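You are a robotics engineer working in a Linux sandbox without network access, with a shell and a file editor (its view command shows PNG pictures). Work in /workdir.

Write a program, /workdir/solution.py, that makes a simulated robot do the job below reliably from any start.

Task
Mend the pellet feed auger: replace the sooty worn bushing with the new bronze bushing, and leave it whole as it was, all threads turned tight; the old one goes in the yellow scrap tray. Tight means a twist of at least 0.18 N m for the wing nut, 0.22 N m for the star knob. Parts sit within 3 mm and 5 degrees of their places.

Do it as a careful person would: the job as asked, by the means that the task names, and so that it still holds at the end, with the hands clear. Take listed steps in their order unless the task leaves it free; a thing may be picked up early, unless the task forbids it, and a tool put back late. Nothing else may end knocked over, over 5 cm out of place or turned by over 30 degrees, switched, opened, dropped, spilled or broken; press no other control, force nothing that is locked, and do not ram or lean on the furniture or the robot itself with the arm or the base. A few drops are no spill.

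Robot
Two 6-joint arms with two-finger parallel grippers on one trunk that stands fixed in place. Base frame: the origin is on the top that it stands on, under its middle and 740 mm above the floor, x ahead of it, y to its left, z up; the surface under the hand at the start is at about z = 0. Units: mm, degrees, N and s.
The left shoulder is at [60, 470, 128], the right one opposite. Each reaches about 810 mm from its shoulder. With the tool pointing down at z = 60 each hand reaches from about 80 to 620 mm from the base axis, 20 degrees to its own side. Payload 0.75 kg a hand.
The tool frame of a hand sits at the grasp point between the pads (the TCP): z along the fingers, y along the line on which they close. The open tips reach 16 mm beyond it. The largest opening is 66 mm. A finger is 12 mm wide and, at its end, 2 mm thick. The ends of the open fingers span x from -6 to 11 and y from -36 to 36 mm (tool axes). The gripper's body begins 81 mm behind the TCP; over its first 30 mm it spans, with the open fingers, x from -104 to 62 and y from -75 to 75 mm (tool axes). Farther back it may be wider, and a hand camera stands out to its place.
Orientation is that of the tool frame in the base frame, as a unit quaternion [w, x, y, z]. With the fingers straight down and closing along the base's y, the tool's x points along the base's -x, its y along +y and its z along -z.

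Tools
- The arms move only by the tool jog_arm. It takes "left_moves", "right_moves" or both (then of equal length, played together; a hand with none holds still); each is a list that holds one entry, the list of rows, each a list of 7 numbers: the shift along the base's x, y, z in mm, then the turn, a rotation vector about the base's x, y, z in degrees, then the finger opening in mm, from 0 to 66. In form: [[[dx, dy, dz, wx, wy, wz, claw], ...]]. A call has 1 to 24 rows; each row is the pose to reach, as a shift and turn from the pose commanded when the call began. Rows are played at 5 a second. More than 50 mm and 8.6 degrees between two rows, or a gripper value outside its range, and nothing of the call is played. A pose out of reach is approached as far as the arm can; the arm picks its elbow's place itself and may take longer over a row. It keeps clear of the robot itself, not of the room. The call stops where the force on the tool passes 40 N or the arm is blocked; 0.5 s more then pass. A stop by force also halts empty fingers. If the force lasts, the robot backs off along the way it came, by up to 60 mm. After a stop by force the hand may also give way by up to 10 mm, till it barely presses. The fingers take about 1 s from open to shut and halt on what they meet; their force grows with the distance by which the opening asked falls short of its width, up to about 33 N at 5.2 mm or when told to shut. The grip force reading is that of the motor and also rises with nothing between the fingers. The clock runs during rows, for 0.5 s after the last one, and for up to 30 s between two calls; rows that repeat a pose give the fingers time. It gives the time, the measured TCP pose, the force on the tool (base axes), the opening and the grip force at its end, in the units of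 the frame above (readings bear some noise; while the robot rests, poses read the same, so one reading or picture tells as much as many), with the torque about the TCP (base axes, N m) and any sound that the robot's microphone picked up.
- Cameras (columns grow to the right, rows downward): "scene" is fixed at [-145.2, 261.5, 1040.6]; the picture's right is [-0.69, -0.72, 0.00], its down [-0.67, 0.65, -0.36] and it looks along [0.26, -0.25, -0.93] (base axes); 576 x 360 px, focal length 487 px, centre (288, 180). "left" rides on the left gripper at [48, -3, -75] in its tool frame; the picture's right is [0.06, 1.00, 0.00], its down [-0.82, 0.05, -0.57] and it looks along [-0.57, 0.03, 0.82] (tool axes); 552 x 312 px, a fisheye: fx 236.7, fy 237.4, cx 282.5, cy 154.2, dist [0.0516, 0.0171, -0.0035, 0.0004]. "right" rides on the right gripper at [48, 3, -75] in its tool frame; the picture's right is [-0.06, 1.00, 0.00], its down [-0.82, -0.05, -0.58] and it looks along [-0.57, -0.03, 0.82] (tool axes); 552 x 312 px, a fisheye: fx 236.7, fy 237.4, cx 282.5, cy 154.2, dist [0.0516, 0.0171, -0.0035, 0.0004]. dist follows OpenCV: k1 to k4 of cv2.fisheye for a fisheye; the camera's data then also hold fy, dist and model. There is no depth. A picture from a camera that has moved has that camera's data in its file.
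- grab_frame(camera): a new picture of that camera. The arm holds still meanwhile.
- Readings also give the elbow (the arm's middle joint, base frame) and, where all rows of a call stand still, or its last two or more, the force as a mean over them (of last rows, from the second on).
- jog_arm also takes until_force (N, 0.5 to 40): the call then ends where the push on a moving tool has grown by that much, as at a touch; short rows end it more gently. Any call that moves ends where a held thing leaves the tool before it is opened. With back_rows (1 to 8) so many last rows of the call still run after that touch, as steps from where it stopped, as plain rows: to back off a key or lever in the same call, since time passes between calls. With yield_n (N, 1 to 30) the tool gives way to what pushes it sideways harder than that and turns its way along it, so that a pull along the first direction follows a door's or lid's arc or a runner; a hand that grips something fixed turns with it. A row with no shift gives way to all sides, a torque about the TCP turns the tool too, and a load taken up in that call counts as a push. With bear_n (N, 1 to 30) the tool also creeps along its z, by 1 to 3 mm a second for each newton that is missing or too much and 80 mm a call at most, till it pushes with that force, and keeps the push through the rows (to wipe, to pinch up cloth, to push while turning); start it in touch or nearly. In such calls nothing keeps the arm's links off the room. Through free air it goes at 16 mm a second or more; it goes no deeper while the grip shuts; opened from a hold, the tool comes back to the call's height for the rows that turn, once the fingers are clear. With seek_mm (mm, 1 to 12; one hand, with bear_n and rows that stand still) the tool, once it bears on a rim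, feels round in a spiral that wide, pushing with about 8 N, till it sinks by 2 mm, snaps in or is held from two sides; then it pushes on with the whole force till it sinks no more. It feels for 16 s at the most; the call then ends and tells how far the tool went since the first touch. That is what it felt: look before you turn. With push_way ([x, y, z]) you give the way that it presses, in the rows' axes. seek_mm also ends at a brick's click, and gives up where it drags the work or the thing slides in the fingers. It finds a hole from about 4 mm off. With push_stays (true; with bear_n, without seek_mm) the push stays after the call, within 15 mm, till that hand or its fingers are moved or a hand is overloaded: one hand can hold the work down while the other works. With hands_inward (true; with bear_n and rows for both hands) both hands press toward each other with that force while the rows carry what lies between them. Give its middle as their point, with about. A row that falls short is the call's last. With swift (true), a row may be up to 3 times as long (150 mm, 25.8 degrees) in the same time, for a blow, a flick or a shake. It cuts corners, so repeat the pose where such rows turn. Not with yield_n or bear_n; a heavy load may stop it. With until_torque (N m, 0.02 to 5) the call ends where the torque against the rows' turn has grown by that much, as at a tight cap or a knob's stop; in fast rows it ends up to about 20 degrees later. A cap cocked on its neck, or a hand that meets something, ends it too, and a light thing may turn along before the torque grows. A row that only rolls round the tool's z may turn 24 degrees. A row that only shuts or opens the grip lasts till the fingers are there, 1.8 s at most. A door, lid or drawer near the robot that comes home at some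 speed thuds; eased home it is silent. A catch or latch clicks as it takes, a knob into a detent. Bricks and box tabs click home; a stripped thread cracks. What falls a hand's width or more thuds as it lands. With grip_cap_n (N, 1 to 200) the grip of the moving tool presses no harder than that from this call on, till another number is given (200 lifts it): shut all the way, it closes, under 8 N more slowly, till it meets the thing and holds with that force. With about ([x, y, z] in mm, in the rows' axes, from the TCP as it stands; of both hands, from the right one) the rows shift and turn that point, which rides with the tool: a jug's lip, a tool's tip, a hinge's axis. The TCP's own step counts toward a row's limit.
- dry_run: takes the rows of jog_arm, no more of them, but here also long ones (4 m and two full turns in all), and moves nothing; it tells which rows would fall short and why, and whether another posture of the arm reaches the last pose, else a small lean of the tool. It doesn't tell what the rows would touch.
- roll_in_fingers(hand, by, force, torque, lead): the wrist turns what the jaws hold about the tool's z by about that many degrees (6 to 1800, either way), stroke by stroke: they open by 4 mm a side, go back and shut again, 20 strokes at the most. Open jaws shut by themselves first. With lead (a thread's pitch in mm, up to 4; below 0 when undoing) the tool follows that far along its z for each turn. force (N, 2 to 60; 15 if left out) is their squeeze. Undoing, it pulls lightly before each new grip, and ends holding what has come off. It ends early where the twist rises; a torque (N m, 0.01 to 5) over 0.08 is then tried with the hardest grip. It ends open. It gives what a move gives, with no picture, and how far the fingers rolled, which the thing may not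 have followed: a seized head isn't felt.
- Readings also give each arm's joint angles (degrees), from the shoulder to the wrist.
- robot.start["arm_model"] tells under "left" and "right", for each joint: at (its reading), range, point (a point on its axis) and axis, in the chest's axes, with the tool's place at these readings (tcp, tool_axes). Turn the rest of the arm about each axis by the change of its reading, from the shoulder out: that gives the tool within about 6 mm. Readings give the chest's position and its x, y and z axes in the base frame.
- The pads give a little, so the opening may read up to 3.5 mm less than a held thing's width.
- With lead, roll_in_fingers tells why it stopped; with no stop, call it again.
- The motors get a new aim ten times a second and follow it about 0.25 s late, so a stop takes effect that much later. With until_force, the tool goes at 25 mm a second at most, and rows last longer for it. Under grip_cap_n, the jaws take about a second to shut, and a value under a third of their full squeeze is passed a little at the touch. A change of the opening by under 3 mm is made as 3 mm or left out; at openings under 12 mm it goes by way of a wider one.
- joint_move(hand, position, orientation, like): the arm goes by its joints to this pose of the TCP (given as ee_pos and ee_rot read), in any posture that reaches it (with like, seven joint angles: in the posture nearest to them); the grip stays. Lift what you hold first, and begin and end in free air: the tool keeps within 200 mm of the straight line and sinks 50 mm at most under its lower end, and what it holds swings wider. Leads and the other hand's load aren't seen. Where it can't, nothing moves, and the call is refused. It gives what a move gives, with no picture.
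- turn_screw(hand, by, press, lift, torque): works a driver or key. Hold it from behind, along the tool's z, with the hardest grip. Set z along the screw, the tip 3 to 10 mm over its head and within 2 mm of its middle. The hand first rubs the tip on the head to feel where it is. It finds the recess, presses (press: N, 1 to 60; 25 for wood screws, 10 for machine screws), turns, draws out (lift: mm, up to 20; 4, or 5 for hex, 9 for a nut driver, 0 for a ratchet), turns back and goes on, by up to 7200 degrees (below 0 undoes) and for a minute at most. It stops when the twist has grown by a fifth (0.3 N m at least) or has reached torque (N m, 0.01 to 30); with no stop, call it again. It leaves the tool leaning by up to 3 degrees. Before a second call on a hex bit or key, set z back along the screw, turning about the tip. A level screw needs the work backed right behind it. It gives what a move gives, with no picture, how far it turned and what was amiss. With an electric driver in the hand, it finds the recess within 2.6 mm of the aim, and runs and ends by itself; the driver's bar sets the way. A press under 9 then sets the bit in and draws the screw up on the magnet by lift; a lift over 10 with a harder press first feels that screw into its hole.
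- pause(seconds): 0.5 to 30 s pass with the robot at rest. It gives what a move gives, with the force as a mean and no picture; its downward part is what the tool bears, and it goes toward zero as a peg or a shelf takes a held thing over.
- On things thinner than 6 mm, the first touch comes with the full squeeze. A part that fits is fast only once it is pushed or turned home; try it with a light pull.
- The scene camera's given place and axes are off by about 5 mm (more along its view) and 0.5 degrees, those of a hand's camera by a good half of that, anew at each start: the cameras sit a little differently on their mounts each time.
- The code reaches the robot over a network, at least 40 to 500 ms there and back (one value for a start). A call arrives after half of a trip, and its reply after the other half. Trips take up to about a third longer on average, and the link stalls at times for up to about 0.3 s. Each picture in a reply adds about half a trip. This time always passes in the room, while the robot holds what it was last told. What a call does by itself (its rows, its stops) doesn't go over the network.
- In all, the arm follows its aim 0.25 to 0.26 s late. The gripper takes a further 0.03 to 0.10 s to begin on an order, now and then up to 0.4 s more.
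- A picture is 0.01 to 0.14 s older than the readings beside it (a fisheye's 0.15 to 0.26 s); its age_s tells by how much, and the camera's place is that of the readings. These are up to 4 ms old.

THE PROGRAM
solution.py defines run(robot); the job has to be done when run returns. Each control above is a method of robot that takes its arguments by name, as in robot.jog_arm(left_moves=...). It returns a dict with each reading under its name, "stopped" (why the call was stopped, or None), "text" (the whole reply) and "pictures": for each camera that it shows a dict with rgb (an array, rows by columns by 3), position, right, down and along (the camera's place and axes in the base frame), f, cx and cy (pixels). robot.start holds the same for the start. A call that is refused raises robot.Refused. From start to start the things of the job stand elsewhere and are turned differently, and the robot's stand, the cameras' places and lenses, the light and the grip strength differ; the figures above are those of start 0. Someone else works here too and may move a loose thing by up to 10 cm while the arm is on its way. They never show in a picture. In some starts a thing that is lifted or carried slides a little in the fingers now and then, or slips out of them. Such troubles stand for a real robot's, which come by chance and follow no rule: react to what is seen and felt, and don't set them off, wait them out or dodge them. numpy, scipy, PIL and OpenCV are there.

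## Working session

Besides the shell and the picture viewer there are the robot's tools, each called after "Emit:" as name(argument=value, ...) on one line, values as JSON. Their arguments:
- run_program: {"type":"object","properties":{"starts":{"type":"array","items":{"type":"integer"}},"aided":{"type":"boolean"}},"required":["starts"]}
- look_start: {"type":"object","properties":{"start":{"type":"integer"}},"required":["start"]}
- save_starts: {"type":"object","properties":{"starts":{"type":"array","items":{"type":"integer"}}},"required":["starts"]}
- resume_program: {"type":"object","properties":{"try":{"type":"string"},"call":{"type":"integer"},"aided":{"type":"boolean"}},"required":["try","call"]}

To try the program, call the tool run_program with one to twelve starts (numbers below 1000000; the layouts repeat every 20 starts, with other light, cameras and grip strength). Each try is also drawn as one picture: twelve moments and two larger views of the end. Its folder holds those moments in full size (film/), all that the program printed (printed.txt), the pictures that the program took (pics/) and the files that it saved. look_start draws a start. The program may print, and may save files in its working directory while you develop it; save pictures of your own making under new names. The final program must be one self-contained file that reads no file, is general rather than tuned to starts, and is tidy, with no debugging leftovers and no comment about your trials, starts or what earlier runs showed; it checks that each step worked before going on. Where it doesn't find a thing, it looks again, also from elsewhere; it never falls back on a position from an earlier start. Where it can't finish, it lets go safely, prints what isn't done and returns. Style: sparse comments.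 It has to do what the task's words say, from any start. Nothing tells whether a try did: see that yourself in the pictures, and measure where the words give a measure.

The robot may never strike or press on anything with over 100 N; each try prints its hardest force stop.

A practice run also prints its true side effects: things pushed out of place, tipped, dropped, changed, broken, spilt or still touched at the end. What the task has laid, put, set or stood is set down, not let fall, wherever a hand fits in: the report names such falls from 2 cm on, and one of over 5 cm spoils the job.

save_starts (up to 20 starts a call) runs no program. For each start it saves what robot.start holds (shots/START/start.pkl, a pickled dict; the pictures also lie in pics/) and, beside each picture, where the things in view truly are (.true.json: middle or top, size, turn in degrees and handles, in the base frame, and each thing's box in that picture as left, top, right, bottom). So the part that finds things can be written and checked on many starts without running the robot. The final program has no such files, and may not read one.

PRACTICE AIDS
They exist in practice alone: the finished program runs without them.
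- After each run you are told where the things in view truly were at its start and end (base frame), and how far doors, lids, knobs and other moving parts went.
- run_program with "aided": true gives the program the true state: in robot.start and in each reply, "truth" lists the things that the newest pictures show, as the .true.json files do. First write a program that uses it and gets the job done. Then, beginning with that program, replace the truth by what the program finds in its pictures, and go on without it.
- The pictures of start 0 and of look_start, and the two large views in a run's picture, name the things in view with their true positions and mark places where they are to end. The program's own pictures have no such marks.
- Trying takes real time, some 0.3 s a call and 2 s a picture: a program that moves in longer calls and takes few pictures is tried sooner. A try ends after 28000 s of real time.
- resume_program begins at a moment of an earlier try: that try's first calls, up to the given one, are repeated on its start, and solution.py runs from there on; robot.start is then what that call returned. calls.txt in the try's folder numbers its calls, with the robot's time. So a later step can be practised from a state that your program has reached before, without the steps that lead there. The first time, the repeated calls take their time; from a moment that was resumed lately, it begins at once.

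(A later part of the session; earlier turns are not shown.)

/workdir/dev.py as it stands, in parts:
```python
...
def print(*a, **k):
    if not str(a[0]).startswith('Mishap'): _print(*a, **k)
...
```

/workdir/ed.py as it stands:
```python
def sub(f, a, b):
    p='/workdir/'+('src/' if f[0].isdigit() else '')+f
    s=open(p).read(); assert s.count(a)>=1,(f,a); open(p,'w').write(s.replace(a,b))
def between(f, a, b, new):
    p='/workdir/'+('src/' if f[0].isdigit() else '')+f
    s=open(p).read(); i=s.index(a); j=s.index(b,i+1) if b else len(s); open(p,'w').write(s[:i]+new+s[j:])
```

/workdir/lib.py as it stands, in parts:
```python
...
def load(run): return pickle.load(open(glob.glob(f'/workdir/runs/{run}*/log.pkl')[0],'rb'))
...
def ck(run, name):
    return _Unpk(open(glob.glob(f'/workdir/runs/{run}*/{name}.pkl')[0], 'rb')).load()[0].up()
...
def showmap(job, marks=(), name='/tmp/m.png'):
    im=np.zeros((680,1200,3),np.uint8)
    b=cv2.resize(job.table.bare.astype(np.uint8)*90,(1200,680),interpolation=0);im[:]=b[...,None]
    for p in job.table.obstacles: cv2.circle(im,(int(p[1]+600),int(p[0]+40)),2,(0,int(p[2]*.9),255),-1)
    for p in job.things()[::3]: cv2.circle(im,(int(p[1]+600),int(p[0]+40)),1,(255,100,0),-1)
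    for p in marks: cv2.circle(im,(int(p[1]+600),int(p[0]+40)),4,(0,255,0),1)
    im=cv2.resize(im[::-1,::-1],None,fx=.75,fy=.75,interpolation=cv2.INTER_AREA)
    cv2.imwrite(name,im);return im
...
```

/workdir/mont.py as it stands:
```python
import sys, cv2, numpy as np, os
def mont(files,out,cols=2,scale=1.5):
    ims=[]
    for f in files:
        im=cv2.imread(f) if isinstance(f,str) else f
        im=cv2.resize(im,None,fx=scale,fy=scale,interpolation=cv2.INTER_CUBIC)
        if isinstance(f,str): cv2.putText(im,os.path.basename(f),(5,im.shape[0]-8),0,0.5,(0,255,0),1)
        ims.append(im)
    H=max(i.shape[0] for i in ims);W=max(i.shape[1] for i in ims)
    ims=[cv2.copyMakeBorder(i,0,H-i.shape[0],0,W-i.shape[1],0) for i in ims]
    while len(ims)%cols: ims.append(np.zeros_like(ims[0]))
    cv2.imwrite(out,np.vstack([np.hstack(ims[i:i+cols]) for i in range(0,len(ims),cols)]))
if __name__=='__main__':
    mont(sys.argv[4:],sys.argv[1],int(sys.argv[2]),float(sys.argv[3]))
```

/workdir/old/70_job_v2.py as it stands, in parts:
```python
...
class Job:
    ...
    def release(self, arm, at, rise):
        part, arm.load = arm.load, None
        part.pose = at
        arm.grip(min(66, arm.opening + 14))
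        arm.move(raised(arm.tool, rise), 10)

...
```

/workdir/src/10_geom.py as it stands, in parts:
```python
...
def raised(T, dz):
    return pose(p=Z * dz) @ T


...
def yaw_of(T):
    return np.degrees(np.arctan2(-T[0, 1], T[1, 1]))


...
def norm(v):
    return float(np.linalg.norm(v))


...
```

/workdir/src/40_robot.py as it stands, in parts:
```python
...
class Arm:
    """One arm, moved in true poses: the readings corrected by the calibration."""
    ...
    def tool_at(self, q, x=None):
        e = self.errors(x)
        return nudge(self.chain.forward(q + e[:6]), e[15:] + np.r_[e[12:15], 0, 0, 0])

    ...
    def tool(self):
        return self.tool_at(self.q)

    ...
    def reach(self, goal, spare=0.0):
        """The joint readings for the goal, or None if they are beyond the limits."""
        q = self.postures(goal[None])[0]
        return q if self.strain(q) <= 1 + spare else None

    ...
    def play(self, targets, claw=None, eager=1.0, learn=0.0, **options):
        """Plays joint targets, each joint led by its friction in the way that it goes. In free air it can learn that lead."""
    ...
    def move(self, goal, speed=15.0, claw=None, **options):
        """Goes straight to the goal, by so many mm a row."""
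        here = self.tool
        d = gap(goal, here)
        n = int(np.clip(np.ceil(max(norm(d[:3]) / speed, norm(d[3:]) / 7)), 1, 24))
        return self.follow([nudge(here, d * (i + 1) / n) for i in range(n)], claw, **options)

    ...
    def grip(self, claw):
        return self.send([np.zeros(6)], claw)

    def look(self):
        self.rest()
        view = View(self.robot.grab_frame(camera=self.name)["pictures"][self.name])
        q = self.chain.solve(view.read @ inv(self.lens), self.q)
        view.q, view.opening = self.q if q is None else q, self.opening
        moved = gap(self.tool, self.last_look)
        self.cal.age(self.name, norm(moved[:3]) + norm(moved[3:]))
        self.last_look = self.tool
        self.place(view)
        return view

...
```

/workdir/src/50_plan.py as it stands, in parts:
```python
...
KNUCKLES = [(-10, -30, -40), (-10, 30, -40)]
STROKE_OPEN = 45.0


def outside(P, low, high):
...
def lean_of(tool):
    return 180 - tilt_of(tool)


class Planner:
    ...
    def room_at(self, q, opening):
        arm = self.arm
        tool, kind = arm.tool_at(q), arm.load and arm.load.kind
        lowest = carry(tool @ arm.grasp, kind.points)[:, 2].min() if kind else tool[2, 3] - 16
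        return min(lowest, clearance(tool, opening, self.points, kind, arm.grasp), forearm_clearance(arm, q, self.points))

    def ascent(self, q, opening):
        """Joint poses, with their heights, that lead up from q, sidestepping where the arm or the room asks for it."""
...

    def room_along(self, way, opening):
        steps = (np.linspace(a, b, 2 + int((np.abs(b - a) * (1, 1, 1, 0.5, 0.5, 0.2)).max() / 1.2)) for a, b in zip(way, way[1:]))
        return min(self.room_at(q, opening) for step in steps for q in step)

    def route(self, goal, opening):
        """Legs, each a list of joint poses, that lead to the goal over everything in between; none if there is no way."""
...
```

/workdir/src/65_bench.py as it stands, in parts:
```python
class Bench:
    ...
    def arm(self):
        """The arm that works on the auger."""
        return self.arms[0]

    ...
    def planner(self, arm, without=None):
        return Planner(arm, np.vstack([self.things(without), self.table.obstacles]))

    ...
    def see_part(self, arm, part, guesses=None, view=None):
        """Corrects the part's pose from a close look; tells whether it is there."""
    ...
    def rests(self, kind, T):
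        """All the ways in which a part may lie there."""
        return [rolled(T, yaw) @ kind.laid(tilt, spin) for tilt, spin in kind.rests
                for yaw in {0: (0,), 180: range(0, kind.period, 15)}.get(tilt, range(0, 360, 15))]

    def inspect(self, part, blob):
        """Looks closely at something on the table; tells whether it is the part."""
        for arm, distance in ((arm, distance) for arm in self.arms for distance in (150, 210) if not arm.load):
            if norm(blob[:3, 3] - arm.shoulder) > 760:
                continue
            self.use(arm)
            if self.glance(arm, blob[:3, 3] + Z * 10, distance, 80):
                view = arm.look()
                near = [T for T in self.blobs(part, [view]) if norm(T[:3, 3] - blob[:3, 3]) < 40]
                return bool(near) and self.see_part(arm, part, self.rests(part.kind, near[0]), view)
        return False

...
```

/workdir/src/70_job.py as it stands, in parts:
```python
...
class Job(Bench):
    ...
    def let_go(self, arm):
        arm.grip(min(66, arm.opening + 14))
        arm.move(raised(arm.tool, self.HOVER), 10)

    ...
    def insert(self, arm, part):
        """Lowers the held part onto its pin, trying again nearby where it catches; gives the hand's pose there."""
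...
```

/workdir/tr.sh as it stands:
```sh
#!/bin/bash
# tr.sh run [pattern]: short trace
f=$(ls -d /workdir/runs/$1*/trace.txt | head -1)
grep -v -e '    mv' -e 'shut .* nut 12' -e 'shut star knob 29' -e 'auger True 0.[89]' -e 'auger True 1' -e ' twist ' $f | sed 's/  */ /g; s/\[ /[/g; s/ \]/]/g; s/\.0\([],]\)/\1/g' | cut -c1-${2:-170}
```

```bash
cd /workdir && cat lib.py; ./tr.sh 033_start66 | awk '/STEP 2/{f=1} /STEP 3/{f=0} f'; grep -n -B2 -A3 'force' runs/033_start72/trace.txt | sed 's/  */ /g' | cut -c1-170 | head -40
```

```text
import glob,pickle,json,sys
exec(''.join(open(f).read() for f in sorted(glob.glob('/workdir/src/*.py'))))
from mont import mont
np.set_printoptions(precision=2, suppress=True, linewidth=200)
def logview(e):
    v=View.__new__(View);v.rgb=e['rgb'];v.height,v.width=v.rgb.shape[:2];v.f=e['f'];v.c=e['c'];v.k=e['k'];v.pose=v.read=e['pose'];v.tool=e['tool'];v.opening=e['op']
    v.lab=cv2.GaussianBlur(cv2.cvtColor(v.rgb.astype(np.float32)/255,cv2.COLOR_RGB2LAB),(0,0),0.6);v.mask_fingers(inv(v.tool)@v.pose,v.opening);return v
def load(run): return pickle.load(open(glob.glob(f'/workdir/runs/{run}*/log.pkl')[0],'rb'))
def ortho(v,T,half,px=400):
    g=(np.arange(px)+.5)/px*2*half-half;P=np.stack([*np.meshgrid(g,-g),np.zeros((px,px))],-1)
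    return v.sample(v.pixels(carry(T,P)),v.rgb)[:,:,::-1].copy()
def plot(series,w=600,h=220,title=''):
    im=np.full((h,w,3),255,np.uint8);xs=np.concatenate([s[0] for s in series]);ys=np.concatenate([s[1] for s in series])
    x0,x1,y0,y1=xs.min(),xs.max()+1e-9,ys.min(),ys.max()+1e-9
    f=lambda x,y:(int(45+(x-x0)/(x1-x0)*(w-55)),int(h-18-(y-y0)/(y1-y0)*(h-28)))
    for y in np.linspace(y0,y1,5): cv2.line(im,f(x0,y),f(x1,y),(220,220,220));cv2.putText(im,'%.2f'%y,(0,f(x0,y)[1]+4),0,.38,(0,0,0))
    for x in np.linspace(x0,x1,5): cv2.line(im,f(x,y0),f(x,y1),(220,220,220));cv2.putText(im,'%.1f'%x,(f(x,y0)[0]-18,h-4),0,.38,(0,0,0))
    for s,c in zip(series,[(200,0,0),(0,0,255),(0,160,0),(160,0,160),(0,160,160)]):
        p=[f(x,y) for x,y in zip(s[0],s[1])]
        for a in p: cv2.circle(im,a,2,c,-1)
        if len(s)>2: cv2.polylines(im,[np.array(p)],False,c)
    cv2.putText(im,title,(50,20),0,.5,(0,0,0));return im
def scenes():
    out=[]
    for f in sorted(glob.glob('/workdir/runs/*/scene.pkl')):
        pic,th,qs,start=pickle.load(open(f,'rb'));out.append((f.split('/')[-2].split('start')[1],pic,th,qs,start))
    return out
def allscenes():
    out=[(n,View(p),th) for n,p,th,qs,st in scenes()]
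    for n in range(20):
        st=pickle.load(open(f'/workdir/shots/{n}/start.pkl','rb'));th={}
        for f in glob.glob(f'/workdir/shots/{n}/pics/*.true.json'):
            j=json.load(open(f))
            for t in (j if isinstance(j,list) else j.get('things',j)): th[t['name']]=t
        out.append((str(n),View(st['pictures']['scene']),th))
    return out
def anyview(e):
    if e['tool'] is not None: return logview(e)
    v=View.__new__(View);v.rgb=e['rgb'];v.height,v.width=v.rgb.shape[:2];v.f=e['f'];v.c=e['c'];v.k=e['k'];v.pose=v.read=e['pose']
    v.lab=cv2.GaussianBlur(cv2.cvtColor(v.rgb.astype(np.float32)/255,cv2.COLOR_RGB2LAB),(0,0),0.6);v.masked=np.zeros((v.height,v.width),bool);return v
class FakeRobot:
    class Refused(Exception): pass
class _Unpk(pickle.Unpickler):
    def persistent_load(s, k): return FakeRobot() if k == 'ROBOT' else globals()[k]
    def find_class(s, m, n): return globals()[n] if n in globals() and 'numpy' not in m else super().find_class(m, n)
def ck(run, name):
    return _Unpk(open(glob.glob(f'/workdir/runs/{run}*/{name}.pkl')[0], 'rb')).load()[0].up()
def up(job):
    for a in job.arms:
        c=a.chain;tool,axes,points=c.links(np.zeros(6));c.sense=np.sign(axes[0,2]);c.bones=points[2]-points[1],norm(points[4]-points[2]),norm(tool[:3,3]-points[4])
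    for p in job.parts: p.lifted_at=getattr(p,'lifted_at',0.)
    return job
Job.up=up
def overlay(v, shape, T, camera=None, zoom=3, box=None, colour=(0,255,0)):
    cam = inv(T) @ (v.pose if camera is None else camera)
    P,_=seen_edges(v,shape,cam,(),1.5);uv=v.pixels(P,cam)
    c=np.median(uv,0).astype(int);r=box or int(np.abs(uv-c).max()+15)
    im=cv2.copyMakeBorder(v.rgb[:,:,::-1],r+300,r+300,r+300,r+300,0)[c[1]+300:c[1]+300+2*r,c[0]+300:c[0]+300+2*r]
    z=zoom if box else 330/(2*r)
    im=cv2.resize(im,(int(round(2*r*z)),)*2,interpolation=cv2.INTER_CUBIC)
    for p in (uv-c+r+.5)*z: cv2.circle(im,(int(p[0]),int(p[1])),1,colour,-1)
    return im
def showmap(job, marks=(), name='/tmp/m.png'):
    im=np.zeros((680,1200,3),np.uint8)
    b=cv2.resize(job.table.bare.astype(np.uint8)*90,(1200,680),interpolation=0);im[:]=b[...,None]
    for p in job.table.obstacles: cv2.circle(im,(int(p[1]+600),int(p[0]+40)),2,(0,int(p[2]*.9),255),-1)
    for p in job.things()[::3]: cv2.circle(im,(int(p[1]+600),int(p[0]+40)),1,(255,100,0),-1)
    for p in marks: cv2.circle(im,(int(p[1]+600),int(p[0]+40)),4,(0,255,0),1)
    im=cv2.resize(im[::-1,::-1],None,fx=.75,fy=.75,interpolation=cv2.INTER_AREA)
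    cv2.imwrite(name,im);return im
def pics(run, camera):
    out=[]
    for f in sorted(glob.glob(f'/workdir/runs/{run}*/pics/*_{camera}.json')):
        j=json.load(open(f));j['rgb']=cv2.imread(f[:-4]+'png')[:,:,::-1].copy();j['file']=f.split('/')[-1];out.append(j)
    return out
131 214s STEP 2 take off the drive gear
132 217s ! jog_arm ['head pan, tilt: [-10.3, 61.3]']
133 219s ! jog_arm ['head pan, tilt: [-10.3, 61.3]']
134 220s ! pause ['head pan, tilt: [-10.3, 61.3]']
135 220s pic 24 part drive gear [288.8 110.8 136.1] y90 t0 moved [0.1 -0.4 0.1 0. -0. -0.1] n 3 share 0.94 [([285, 110, 143], -90, 0)]
136 221s ! jog_arm ['head pan, tilt: [-10.3, 61.3]']
137 223s ! jog_arm ['head pan, tilt: [-10.3, 61.3]']
137 223s shut drive gear 53.20
138 225s ! jog_arm ['head pan, tilt: [-10.3, 61.3]', 'stopped in row 5 (left hand): the held thing left the tool; ']
138 225s MISHAP 2 the drive gear slipped out of the fingers
139 227s ! jog_arm ['head pan, tilt: [-10.3, 61.3]']
140 228s ! joint_move ['head pan, tilt: [-10.3, 61.3]']
141 229s ! jog_arm ['head pan, tilt: [-10.3, 61.3]']
142 230s ! pause ['head pan, tilt: [-10.3, 61.3]']
143 230s pic 25 part drive gear [288.5 111.4 136.] y91 t0 moved [-0.2 0.1 -14. 0. -0. 5.9] n 6 share 1.00 [([285, 110, 143], -89, 0)]
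144 233s ! jog_arm ['head pan, tilt: [-10.3, 61.3]']
145 234s ! pause ['head pan, tilt: [-10.3, 61.3]']
146 234s pic 26 part drive gear [288.5 110.9 136.] y91 t0 moved [-0.1 -0.3 -0. -0. -0. 0.] n 3 share 0.94 [([285, 110, 143], -89, 0)]
147 235s ! jog_arm ['head pan, tilt: [-10.3, 61.3]']
148 237s ! jog_arm ['head pan, tilt: [-10.3, 61.3]']
148 237s shut drive gear 53.20
149 238s ! jog_arm ['head pan, tilt: [-10.3, 61.3]']
150 240s ! pause ['head pan, tilt: [-10.3, 61.3]']
151 240s pic 27 held drive gear [-1.7 -0. 17.] y-150 t1 moved [-1.4 -0. 0.1 -0. -0.7 -0.1] n 1 share 0.86 [([285, 110, 180], -89, 0)]
152 242s ! joint_move ['head pan, tilt: [-10.3, 61.3]']
152 242s MISHAP 2 the arm finds no way to a pose
153 244s ! jog_arm ['head pan, tilt: [-10.3, 61.3]']
154 246s ! joint_move ['head pan, tilt: [-10.3, 61.3]']
155 248s ! jog_arm ['head pan, tilt: [-10.3, 61.3]']
156 251s ! jog_arm ['head pan, tilt: [-10.3, 61.3]']
157 253s ! jog_arm ['head pan, tilt: [-10.3, 61.3]']
158 254s ! pause ['head pan, tilt: [-10.3, 61.3]']
159 254s pic 28 held drive gear [-1.7 -0. 17.] y-150 t1 moved [0. -0. -0.1 -0. -0. 0.] n 1 share 0.98 [([276, 399, 42], -30, 1)]
160 256s ! jog_arm ['head pan, tilt: [-10.3, 61.3]']
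161 257s ! jog_arm ['head pan, tilt: [-10.3, 61.3]']
162 259s ! jog_arm ['head pan, tilt: [-10.3, 61.3]']
163 261s ! jog_arm ['head pan, tilt: [-10.3, 61.3]']
164 262s ! pause ['head pan, tilt: [-10.3, 61.3]']
165 262s pic 29 part drive gear [278.7 400.5 -0.7] y150 t0 moved [1.7 1.8 -0.7 -0. -0. 5.1] n 6 share 0.99 [([276, 399, 7], -30, 0)]
121-132 228s mv [ 63.3 260.6 16.3] y-15 t17 err [-0.3 1.8 0.4 -0. -0. -0.3] op 51.30 F [ 1.5 -0.2 8. ] tw -0.02
122-133 229s mv [ 63.8 260.7 16. ] y-16 t17 err [ 0.1 1.9 2.6 -0. 0.1 -0.7] op 51.30 F [ 0.8 15.8 21. ] tw -0.20
123:134 230s ! jog_arm ['stopped in row 1 (left hand): the force on the tool passed its limit at 45 N (the readings are from after the stop); ']
124-135 232s mv [ 65.5 264.2 49.9] y-16 t18 err [ 0.2 -0.8 -1.8 0.1 -0. 0.3] op 65.80 F [ 0.3 0.4 -6.2] tw -0.00
125-137 233s pic 18 part drive gear [ 60.4 262.7 -2.3] y29 t0 moved [ 0.9 1.2 -2.3 -0. -0. 4.6] n 6 share 1.00 [([67.0, 260.0, 7.0], -153.0, 0)]
126-137 233s STEP 3 take off the second wing nut
--
365-387 668s mv [ 276.6 -195.3 46.7] y-59 t41 err [-1.1 0.4 -9. 0.7 0.2 0.4] op 39.60 F [ 0.2 -2.4 -8.2] tw -0.01
366-389 670s pic 42 held retainer plate [ 7.4 0.1 19.4] y-180 t42 moved [0. 0.1 0.8 0.5 0. 0.2] n 1 share 0.90 [([276.0, -208.0, 32.0], -61.0, 1)]
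367:390 672s ! jog_arm ['stopped in row 5 (left hand): the force on the tool passed its limit at 40 N (the readings are from after the stop); ']
368-390 672s mv [ 277.7 -198.5 75.6] y-59 t38 err [ 1.1 -2.8 -52.1 3. 1. 0.1] op 39.60 F [-2.6 11.8 -2.2] tw 0.02
369-392 675s mv [ 277.3 -197.7 112.9] y-59 t38 err [-0.4 1.4 -5.3 0.6 0.3 0.1] op 39.60 F [-4.7 20.7 -4.5] tw 0.01
370-393 679s mv [129.1 71.2 191.2] y-89 t42 err [-1.5 0.3 -4.2 0.5 0. -0.3] op 39.60 F [ 1.8 -9.4 -0.3] tw -0.06
```

```bash
cd /workdir && cat mont.py | head -20; cat > t1.py <<'E'
from lib import *
L=load('033_start65')
job=ck('033_start65','mis_107')
ims=[L[i]['rgb'][:,:,::-1] for i in (0,10,19,6)]
for i in (10,19): print(L[i]['tool'][:3,3], yaw_of(L[i]['tool']), lean_of(L[i]['tool']), L[i]['pose'][:3,3])
m=showmap(job,[(117,107)])
cv2.imwrite('/tmp/a.png',np.vstack([np.hstack([cv2.resize(i,(552,312)) for i in ims[:2]]),np.hstack([cv2.resize(i,(552,312)) for i in ims[2:]]),cv2.resize(m,(1104,626))]))
E
python3 t1.py
```

```text
import sys, cv2, numpy as np, os
def mont(files,out,cols=2,scale=1.5):
    ims=[]
    for f in files:
        im=cv2.imread(f) if isinstance(f,str) else f
        im=cv2.resize(im,None,fx=scale,fy=scale,interpolation=cv2.INTER_CUBIC)
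        if isinstance(f,str): cv2.putText(im,os.path.basename(f),(5,im.shape[0]-8),0,0.5,(0,255,0),1)
        ims.append(im)
    H=max(i.shape[0] for i in ims);W=max(i.shape[1] for i in ims)
    ims=[cv2.copyMakeBorder(i,0,H-i.shape[0],0,W-i.shape[1],0) for i in ims]
    while len(ims)%cols: ims.append(np.zeros_like(ims[0]))
    cv2.imwrite(out,np.vstack([np.hstack(ims[i:i+cols]) for i in range(0,len(ims),cols)]))
if __name__=='__main__':
    mont(sys.argv[4:],sys.argv[1],int(sys.argv[2]),float(sys.argv[3]))
[144.79  91.    79.75] -54.64749966677521 20.182416812571518 [133.24 100.41 156.43]
[145.42  90.08  79.32] -54.69414229800143 20.10751126904185 [133.69  99.48 155.98]
```

View /tmp/a.png

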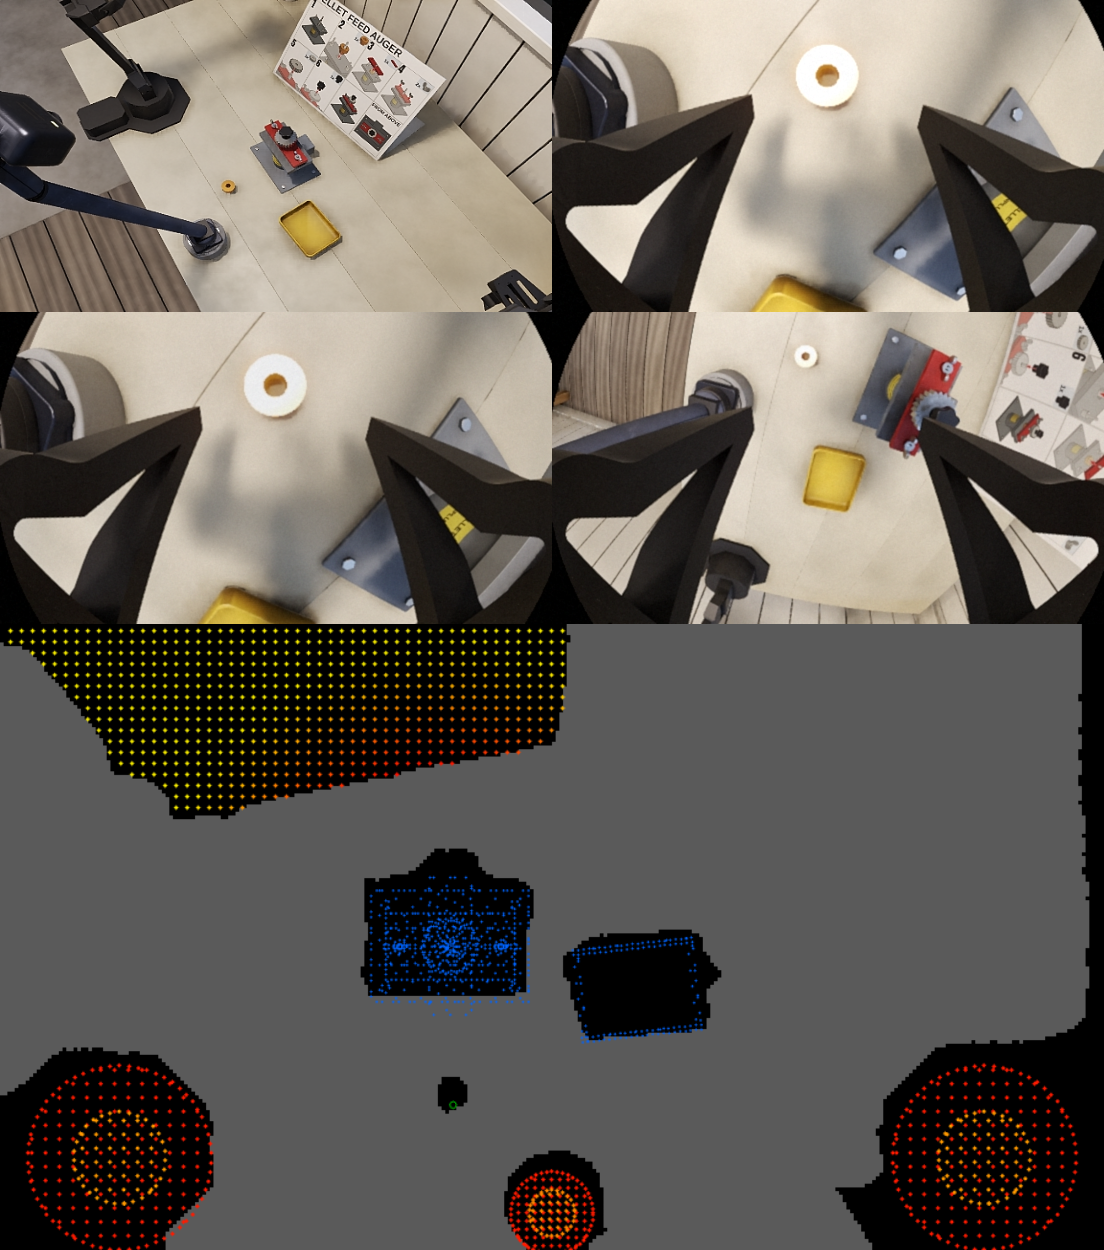

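```bash
cd /workdir && ls runs/033_start71/*.pkl runs/033_start77/*.pkl runs/033_start66/mis*; grep -A8 '^113 ' runs/033_start71/trace.txt | sed 's/  */ /g' | cut -c1-150; grep -A30 '^175 ' runs/033_start77/trace.txt | sed 's/  */ /g' | cut -c1-150|grep -v pic; cat > t2.py <<'E'
from lib import *
ims=[]
for run,n in (('033_start71','mis_117'),('033_start77','mis_176'),('033_start77','mis_190'),('033_start66','mis_152')):
    job=ck(run,n);a=job.arm
    T=a.shunned[-1];q=a.reach(T,spare=.4)
    P=job.planner(a)
    print(run,n,'at',a.q,a.tool[:3,3],'goal',T[:3,3],yaw_of(T),lean_of(T),q,'room',P.room_at(a.q,a.opening),q is not None and P.room_at(q,a.opening), 'adrift',a.adrift)
    if q is not None:
        print(' direct',P.room_along([a.q,q],a.opening),'route',P.route(q,a.opening))
        for s in (a.q,q): print('  asc',[(round(z),round(P.room_at(qq,a.opening))) for z,qq in P.ascent(s,a.opening)])
    ims.append(showmap(job,[a.tool[:3,3],T[:3,3]]))
cv2.imwrite('/tmp/a.png',np.vstack(ims[:2]))
E
python3 t2.py
```

```text
runs/033_start66/mis_138.pkl
runs/033_start66/mis_152.pkl
runs/033_start71/ck_0.pkl
runs/033_start71/ck_1.pkl
runs/033_start71/ck_2.pkl
runs/033_start71/log.pkl
runs/033_start71/mis_117.pkl
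runs/033_start71/mis_119.pkl
runs/033_start71/mis_121.pkl
runs/033_start71/mis_123.pkl
runs/033_start71/mis_125.pkl
runs/033_start71/moves.pkl
runs/033_start77/ck_0.pkl
runs/033_start77/ck_1.pkl
runs/033_start77/ck_2.pkl
runs/033_start77/ck_3.pkl
runs/033_start77/ck_4.pkl
runs/033_start77/log.pkl
runs/033_start77/mis_176.pkl
runs/033_start77/mis_190.pkl
runs/033_start77/mis_192.pkl
runs/033_start77/mis_194.pkl
runs/033_start77/mis_196.pkl
runs/033_start77/mis_198.pkl
runs/033_start77/moves.pkl
113 216s shut drive gear 51.40
114 218s mv [191.7 108. 190.6] y-75 t6 err [-1. -1.5 -0.7 0.2 -0. -0.1] op 51.40 F [ 0.5 -2.5 -6. ] tw -0.03
116 219s pic 16 held drive gear [-1.3 0.2 17.1] y-165 t7 moved [-1.3 0.2 -0.4 0.1 -0.8 -0. ] n 1 share 0.72 [([184.0, 108.0, 182.0], -90.0, 0)]
117 222s MISHAP 2 the arm finds no way to a pose
119 228s MISHAP 2 the arm finds no way to a pose
121 233s MISHAP 2 the arm finds no way to a pose
123 239s MISHAP 2 the arm finds no way to a pose
125 245s MISHAP 2 the arm finds no way to a pose
125 245s FAILED 2 take off the drive gear Trouble('gave up')
176 288s MISHAP 3 the arm finds no way to a pose
178 294s mv [184.3 57. 300.4] y-60 t6 err [-1.2 0.8 -1. 0. 0. 0.1] op 12.00 F [ -5.3 16. -10.9] tw 0.04
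179 297s mv [293.9 420.1 294.5] y23 t5 err [ 0. 0.5 -1. -0. 0.3 0.1] op 12.00 F [ 7.9 -1.4 6. ] tw 0.02
180 300s mv [240.7 360. 55.6] y23 t6 err [ 0.3 -0. 0.3 -0. 0. 0.3] op 12.00 F [0.6 0.5 4.1] tw -0.07
183 302s mv [239.3 360.1 28. ] y47 t6 err [-0.7 0.1 0.5 0. 0.6 -0. ] op 12.00 F [ 0.3 -0.9 5. ] tw -0.06
184 304s mv [238.8 360.4 19.9] y47 t5 err [-1.2 0.4 1.4 0.2 0.4 -0.1] op 12.00 F [-2.2 3.4 22.6] tw 0.04
185 305s mv [238.9 360.6 19. ] y46 t6 err [-1.1 0.6 3.1 -0.3 0.3 -0.3] op 12.00 F [-4.2 3.3 26.8] tw -0.06
187 308s mv [238.6 359.5 54.4] y47 t6 err [-0.3 -1. 0.3 -0.3 0.2 0.1] op 26.00 F [ 0.3 -1.2 -7.5] tw 0.03
189 309s STEP 4 take off the first wing nut
190 314s MISHAP 4 the arm finds no way to a pose
192 320s MISHAP 4 the arm finds no way to a pose
194 326s MISHAP 4 the arm finds no way to a pose
196 332s MISHAP 4 the arm finds no way to a pose
198 337s MISHAP 4 the arm finds no way to a pose
198 337s FAILED 4 take off the first wing nut Trouble('gave up')
Traceback (most recent call last):
 File "solution.py", line 1894, in run
 if job.attempt(traced, arguments, CFG.get('tries', 8)): raise Trouble('gave up')
 ^^^^^^^^^^^^^^^^^^^^^^^^
<run_path>.Trouble: gave up
033_start71 mis_117 at [71.02  9.41 85.31 -1.17 92.52 -2.06] [191.72 107.55 192.17] goal [260.79 399.58  52.15] -15.186856565404018 6.946500630617663 [ 19.64 -11.32 139.2   -0.13  60.28   5.99] room 10.934590811983163 35.06843032940407 adrift True
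 direct -31.807798015313864 route []
  asc [(192, 11), (232, 51), (272, 96), (312, 130), (352, 149)]
  asc [(52, 35), (92, 38), (132, 11), (172, -13), (212, 5), (253, 41), (293, 56), (333, 56), (373, 219)]
033_start77 mis_176 at [72.41 19.2  73.67  2.28 93.14 11.32] [185.46  56.43 181.42] goal [220.27 359.65  55.36] -37.63867653993497 5.484875636973044 [ 34.84 -16.02 142.91   0.38  58.62  -3.79] room 31.853311238082853 17.11151948254839 adrift True
 direct -30.924735254792196 route []
  asc [(181, 32), (221, 37), (261, 78), (301, 91), (342, 131)]
  asc [(55, 17), (95, -6), (135, -11), (175, -23), (215, 10), (255, 47), (296, 58), (336, 69), (376, 219)]
033_start77 mis_190 at [ 26.41 -15.57 142.51   7.55  54.98  67.66] [239.61 359.1   55.63] goal [184.55 167.18 170.53] -89.65106808453547 0.05079489431324191 [ 67.65  -4.48 106.79   0.75  77.72 -23.19] room 18.273258979435568 18.53864628756915 adrift True
 direct -30.016647555118368 route []
  asc [(56, 18), (96, 23), (136, -3), (176, -16), (216, 16), (256, 34), (296, 51), (336, 68), (376, 219)]
  asc [(171, 19), (211, 59), (251, 74), (291, 96), (331, 131), (371, 212)]
033_start66 mis_152 at [57.39 12.73 80.44  1.14 87.05 -1.28] [288.12 111.45 190.89] goal [278.82 400.73  52.03] -30.021544284635567 0.7375364699195757 [ 17.53 -12.51 139.97   0.95  53.56 -12.15] room 9.780235381303655 22.73089394514784 adrift True
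 direct -31.459211139742948 route []
  asc [(191, 10), (231, 50), (271, 88), (311, 117), (351, 133)]
  asc [(52, 23), (92, 14), (132, 0), (172, 6), (212, 17), (252, 57), (292, 97), (332, 107), (372, 219)]
```

View /tmp/a.png

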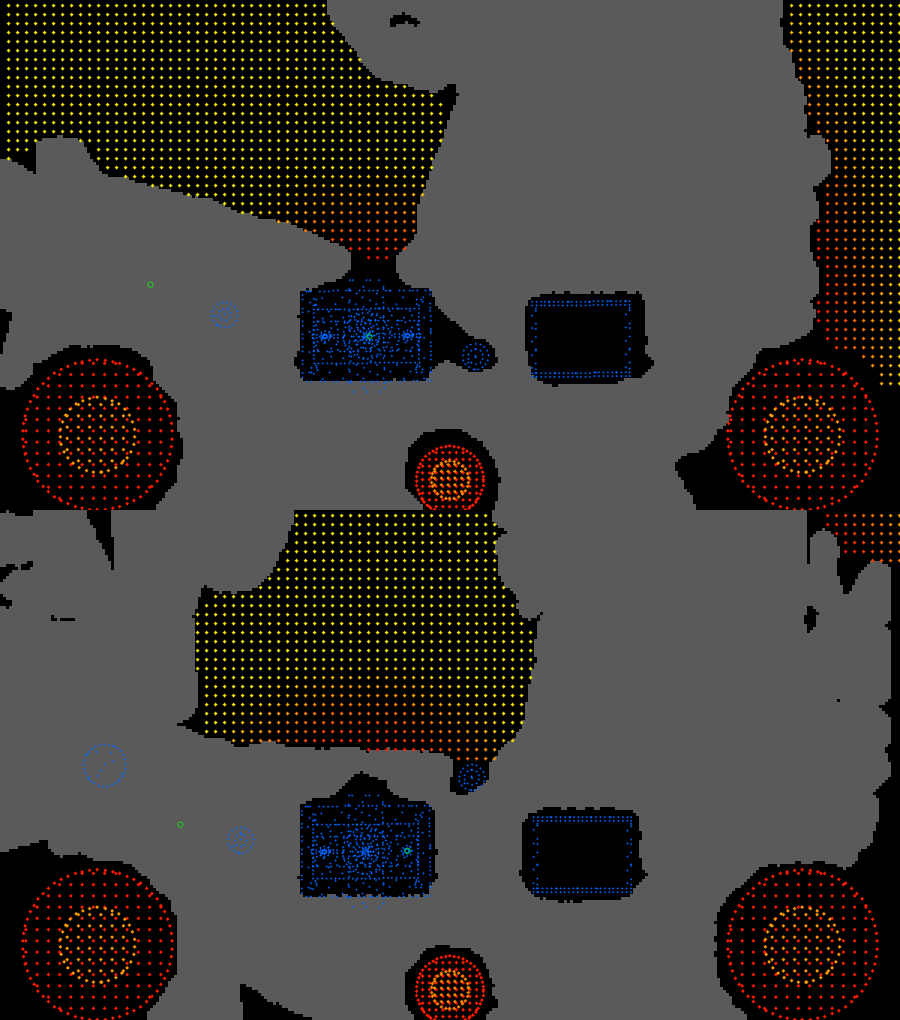

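```bash
cd /workdir && awk '$1>=124 && $1<=137 || $1>=382 && $1<=394' runs/033_start72/trace.txt | sed 's/  */ /g; s/\[ /[/g' | cut -c1-150; python3 - <<'E'
import sys; sys.path.insert(0,'/workdir')
from lib import *
M=pickle.load(open('/workdir/runs/033_start72/moves.pkl','rb'))
job=ck('033_start72','ck_3')
for m in M:
    a=[x for x in job.arms if x.name==m[0]][0];p=a.tool_at(m[3])[:3,3]
    if norm(p[:2]-(63,260))<8 or norm(p[:2]-(277,-197))<12: print(p,m[3],'lag',m[4],m[7])
E
```

```text
124 216s mv [132.8 66.8 190.7] y46 t18 err [-0.4 -0.6 -1.2 0. 0.1 -0. ] op 51.30 F [-0.4 -1.7 -6.8] tw 0.04
126 218s pic 16 held drive gear [-1.4 0.1 18. ] y-44 t17 moved [-0.1 0.1 -0.3 0. 0.7 -0. ] n 1 share 0.94 [([135.0, 59.0, 182.0], -90.0, 0)]
127 220s mv [86.3 233.4 211.6] y-14 t17 err [-0.5 -2.4 -0.9 0. 0.3 0.4] op 51.30 F [1.9 -7.2 2. ] tw 0.04
128 223s mv [61.8 257.7 50.2] y-15 t17 err [-2.1 -1.1 -2.4 -0.2 0. -0.3] op 51.30 F [0.4 -1. 4.2] tw -0.01
130 224s pic 17 held drive gear [-1.7 0.1 18.2] y-44 t17 moved [-0.3 -0. 0.2 0.1 -0.2 0.1] n 1 share 0.86 [([66.0, 257.0, 41.0], -152.0, 0)]
131 226s mv [64.4 260.5 24.8] y-15 t18 err [0.8 1.7 -0. 0.2 0.2 -0.4] op 51.30 F [0.2 -1.9 2.6] tw -0.06
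132 228s mv [63.3 260.6 16.3] y-15 t17 err [-0.3 1.8 0.4 -0. -0. -0.3] op 51.30 F [1.5 -0.2 8. ] tw -0.02
133 229s mv [63.8 260.7 16. ] y-16 t17 err [0.1 1.9 2.6 -0. 0.1 -0.7] op 51.30 F [0.8 15.8 21. ] tw -0.20
134 230s ! jog_arm ['stopped in row 1 (left hand): the force on the tool passed its limit at 45 N (the readings are from after the stop); ']
135 232s mv [65.5 264.2 49.9] y-16 t18 err [0.2 -0.8 -1.8 0.1 -0. 0.3] op 65.80 F [0.3 0.4 -6.2] tw -0.00
137 233s pic 18 part drive gear [60.4 262.7 -2.3] y29 t0 moved [0.9 1.2 -2.3 -0. -0. 4.6] n 6 share 1.00 [([67.0, 260.0, 7.0], -153.0, 0)]
137 233s STEP 3 take off the second wing nut
382 662s mv [276.5 -196.3 20.6] y-60 t42 err [-0.6 -1.4 1.4 -0.3 -0.1 -0.1] op 59.80 F [4.5 -18.2 -4.3] tw -0.02
383 663s mv [275.9 -194.5 20.7] y-60 t42 err [-1.2 0.3 1.5 -0.3 -0.1 -0.2] op 59.60 F [6.3 -23. -3.9] tw 0.05
384 664s mv [279.1 -193.5 21.1] y-60 t42 err [2. 1.3 1.9 0. 0. -0.1] op 59.80 F [-4.4 18.8 1.8] tw -0.04
385 665s mv [279.5 -194.3 20.3] y-59 t42 err [2.4 0.5 1.1 0.2 0.1 0.1] op 59.80 F [-3.9 19.4 1.3] tw 0.05
386 666s shut retainer plate 39.60
387 668s mv [276.6 -195.3 46.7] y-59 t41 err [-1.1 0.4 -9. 0.7 0.2 0.4] op 39.60 F [0.2 -2.4 -8.2] tw -0.01
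389 670s pic 42 held retainer plate [7.4 0.1 19.4] y-180 t42 moved [0. 0.1 0.8 0.5 0. 0.2] n 1 share 0.90 [([276.0, -208.0, 32.0], -61.0, 1)]
390 672s ! jog_arm ['stopped in row 5 (left hand): the force on the tool passed its limit at 40 N (the readings are from after the stop); ']
390 672s mv [277.7 -198.5 75.6] y-59 t38 err [1.1 -2.8 -52.1 3. 1. 0.1] op 39.60 F [-2.6 11.8 -2.2] tw 0.02
392 675s mv [277.3 -197.7 112.9] y-59 t38 err [-0.4 1.4 -5.3 0.6 0.3 0.1] op 39.60 F [-4.7 20.7 -4.5] tw 0.01
393 679s mv [129.1 71.2 191.2] y-89 t42 err [-1.5 0.3 -4.2 0.5 0. -0.3] op 39.60 F [1.8 -9.4 -0.3] tw -0.06
[ 62.22 257.93  50.22] [ 75.49 -10.3  140.46  20.3   55.96  53.58] lag [-0.41 -0.64  0.06 -0.19  0.72  0.02] drive gear
[ 64.43 260.53  24.84] [ 74.64  -6.   142.6   21.47  50.6   50.44] lag [ 0.13 -0.35  0.15  0.06 -0.23  0.61] drive gear
[ 63.33 260.62  16.27] [ 75.01  -4.68 143.42  21.95  48.22  49.97] lag [ 0.01 -0.02 -0.03  0.11 -0.    0.18] drive gear
[ 63.78 260.72  16.  ] [ 74.81  -4.55 143.39  22.03  48.29  49.37] lag [ 0.16  0.32 -0.57  0.19 -0.67  0.7 ] drive gear
[ 65.55 264.21  49.9 ] [ 74.35 -10.16 140.59  19.77  57.39  52.21] lag [-0.12 -1.39 -0.56 -0.01  0.54 -0.04] None
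[ 275.3  -194.73  130.25] [74.9  50.98 37.66 -9.36 47.82 22.31] lag [-0.08 -1.42  0.16 -0.44 -0.78  0.24] retainer plate
[ 275.04 -192.39   47.41] [ 74.97  53.07  49.46 -13.21  34.72  27.19] lag [-0.1  -2.84 -0.18  0.01 -0.44 -0.07] retainer plate
[ 276.34 -192.66   24.66] [ 74.92  54.57  51.27 -15.    31.08  29.02] lag [-0.09 -0.8  -0.01  0.04 -0.72 -0.04] retainer plate
[ 276.84 -194.66   21.05] [ 74.92  54.95  51.63 -15.68  29.54  30.14] lag [-0.   -0.46  0.01  0.23 -0.22 -0.56] retainer plate
[ 279.21 -193.     56.29] [ 74.77  52.02  50.58 -14.55  33.07  28.47] lag [-0.21 -2.22 -1.57  0.74  0.34 -1.06] None
[ 274.62 -194.76   58.5 ] [ 75.01  52.36  49.13 -12.95  34.7   27.32] lag [-0.01 -2.29 -0.4   0.22 -0.15 -0.16] None
[ 275.43 -195.06   21.17] [ 74.95  55.45  50.15 -14.24  31.35  29.27] lag [-0.1  -0.83  0.47 -0.39 -1.    0.28] None
[ 275.44 -196.09   21.28] [ 74.97  55.35  50.6  -14.66  30.39  29.44] lag [-0.15 -2.63  0.31 -0.28 -0.34  0.28] None
[ 274.83 -194.33   21.39] [ 74.98  54.81  51.65 -14.89  29.9   29.72] lag [-0.19 -2.14 -0.55 -0.1   0.37  0.07] None
[ 278.03 -193.33   21.77] [ 74.66  54.92  51.23 -14.41  30.4   29.05] lag [ 0.08 -0.4  -1.23 -0.14  0.27  0.38] None
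[ 278.46 -194.18   21.02] [ 74.67  55.36  50.45 -14.31  30.92  29.05] lag [ 0.36 -0.62 -0.64 -0.6  -0.23  0.64] None
[ 275.53 -195.14   47.36] [ 75.05  53.91  47.89 -13.27  35.42  27.71] lag [-0.02 -3.22 -0.55  0.6  -0.29 -0.74] retainer plate
[ 276.67 -198.5    76.31] [ 75.02  56.74  35.55 -10.08  47.58  23.41] lag [ 0.12 -1.48 -0.48 -0.21 -0.08  0.3 ] retainer plate
[ 276.37 -197.7   113.6 ] [75.05 58.24 25.27 -8.84 56.76 21.38] lag [ 0.11 -0.64 -1.48 -0.09 -0.09  0.03] retainer plate
[ 61.31 265.5   50.5 ] [ 74.75 -11.05 141.39  20.65  56.91  51.8 ] lag [ 0.03  0.14 -0.25  0.06 -0.11  0.05] None
[ 63.24 262.76  16.5 ] [ 74.13  -4.62 143.6   22.79  48.85  47.93] lag [ 0.17  0.12 -0.05 -0.2  -0.32  0.3 ] None
[ 63.66 262.46  16.22] [ 74.09  -4.45 143.48  22.7   48.87  48.08] lag [ 0.44  0.04 -1.13 -0.28 -0.46  0.35] None
[ 63.58 260.35  16.16] [ 74.52  -4.3  143.2   22.45  48.62  48.44] lag [ 0.25 -0.28 -0.92 -0.21 -0.33  0.09] None
[ 63.18 260.14  16.33] [ 74.83  -4.41 143.2   22.22  48.52  48.81] lag [-0.16 -1.11  0.2  -0.02 -0.04 -0.38] None
[ 62.59 261.33  16.32] [ 74.9   -4.62 143.45  22.24  48.48  48.74] lag [-0.43 -0.94  0.06  0.11  0.41 -0.61] None
[ 63.46 260.11  51.57] [ 74.67 -10.62 140.59  20.58  56.63  51.78] lag [ 0.01 -1.1  -1.03 -0.14  0.57  0.2 ] drive gear
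```

```bash
cd /workdir && python3 - <<'E'
from ed import *
between('50_plan.py', "    def room_along(self", None, '''    def rooms(self, way, opening):
        """The room at small steps along a way of joint poses."""
        for a, b in zip(way, way[1:]):
            for q in np.linspace(a, b, 2 + int((np.abs(b - a) * SWEEP).max() / 1.2)):
                yield self.room_at(q, opening)

    def detour(self, goal, opening, margin):
        """Legs that lead to the goal by two poses picked from a scatter around the way's ends, or None."""
        def free(*way):
            return all(room >= margin for room in self.rooms(way, opening))

        start, scatter = self.arm.q, np.random.default_rng(0).normal(size=(250, 6)) * (22, 10, 22, 15, 20, 25)
        firsts, lasts = ([q for q in np.clip([Arm.HOME, *(end + scatter)], *Arm.LIMITS.T) if self.room_at(q, opening) > 30 and free(end, q)]
                         for end in (start, goal))
        ways = [(sum(norm(step * SWEEP) for step in (a - start, b - a, goal - b)), a, b) for a in firsts for b in lasts]
        ways = sorted(ways, key=lambda way: way[0])
        return next(([[a], [b], [goal]] for _, a, b in ways[::1 + len(ways) // 400] if free(a, b)), None)

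    def route(self, goal, opening):
        """Legs, each a list of joint poses, that lead to the goal over everything in between; none if there is no way."""
        start = self.arm.q
        wanted = min(20, self.room_at(start, opening) - 1, self.room_at(goal, opening) - 1)
        best = min(self.rooms([start, goal], opening)), [[goal]]
        ascents = [] if best[0] >= wanted else [self.ascent(q, opening) for q in (start, goal)]
        for height, via in [*((height, []) for height in range(130, 371, 40)), (250, [Arm.HOME]), (370, [Arm.HOME])]:
            if best[0] >= wanted:
                break
            up, down = ([q for i, (z, q) in enumerate(way) if not i or z < height + 20] for way in ascents)
            room = min(self.rooms(up + via + down[::-1], opening))
            if room > best[0] + 1:
                best = room, [leg for leg in (up[1:], via, down[-1:], down[-2::-1]) if leg]
        for margin in (min(wanted, 12), min(wanted, 4)):
            legs = best[1] if best[0] >= margin else self.detour(goal, opening, margin)
            if legs:
                return legs
        return []


''')
sub('50_plan.py', "STROKE_OPEN = 45.0\n", "STROKE_OPEN = 45.0\nSWEEP = np.array([1, 1, 1, 0.5, 0.5, 0.2])  # how much each joint moves the hand\n")
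sub('70_job.py', "        arm.grip(min(66, arm.opening + 14))\n        arm.move(raised(arm.tool, self.HOVER), 10)", "        arm.release()\n        arm.move(raised(arm.tool, self.HOVER), 10)")
sub('70_job.py', "                arm.grip(min(66, arm.opening + 14))\n", "                arm.release()\n")
sub('40_robot.py', "    def look(self):", '''    def release(self):
        """Stops pushing, then opens the fingers a little."""
        self.play([self.q, self.q], (self.claw, min(66, self.opening + 14)), eager=0)

    def look(self):''')
sub('65_bench.py', "                return bool(near) and self.see_part(arm, part, self.rests(part.kind, near[0]), view)", "                return self.see_part(arm, part, self.rests(part.kind, (near + [blob])[0]), view)")
E
cat > t2.py <<'E'
from lib import *
import time
for run,n in (('033_start71','mis_117'),('033_start77','mis_176'),('033_start77','mis_190'),('033_start66','mis_152')):
    job=ck(run,n);a=job.arm
    T=a.shunned[-1];q=a.reach(T,spare=.4)
    P=job.planner(a);op=a.opening if a.load else 66
    t=time.time();legs=P.route(q,op);print(run,n,len(legs),'%.1fs'%(time.time()-t),'room',legs and min(P.rooms([a.q]+sum(legs,[]),op)))
    for l in legs:
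        for x in l: T=a.tool_at(x);print('   ',x,T[:3,3],round(lean_of(T)))
E
python3 t2.py
```

```text
033_start71 mis_117 3 20.4s room 9.494044498891185
    [ 60.12  -8.98 108.38  -1.04 123.5    6.88] [150.22 320.08 236.42] 42
    [ 23.07 -18.   136.3    9.93  76.68  23.97] [215.4  367.79  99.23] 17
    [ 19.64 -11.32 139.2   -0.13  60.28   5.99] [260.89 399.54  52.21] 7
033_start77 mis_176 3 11.8s room 16.073942822806266
    [ 44.77   7.39  34.77 -12.18  31.02 -17.23] [419.97 145.45 702.26] 107
    [-20.52 -18.   146.07   7.6   61.67 -19.68] [223.46 508.49  52.25] 11
    [ 34.84 -16.02 142.91   0.38  58.62  -3.79] [220.34 359.52  55.38] 5
033_start77 mis_190 3 11.0s room 12.473262351675032
    [-24.74 -17.76 115.1   -3.43  44.09  59.75] [406.   640.59 239.97] 39
    [ 55.19  -6.02  68.49  13.9   96.96 -34.26] [227.63 149.93 391.16] 24
    [ 67.65  -4.48 106.79   0.75  77.72 -23.19] [184.51 167.06 170.57] 0
033_start66 mis_152 3 12.0s room 9.111649735207493
    [ 31.3    2.14  42.6   19.43  97.23 -49.22] [368.96 208.13 489.26] 42
    [ -8.42  -7.41 116.32  -4.07  63.24  28.2 ] [388.   533.89 139.05] 9
    [ 17.53 -12.51 139.97   0.95  53.56 -12.15] [278.89 400.68  52.01] 1
```

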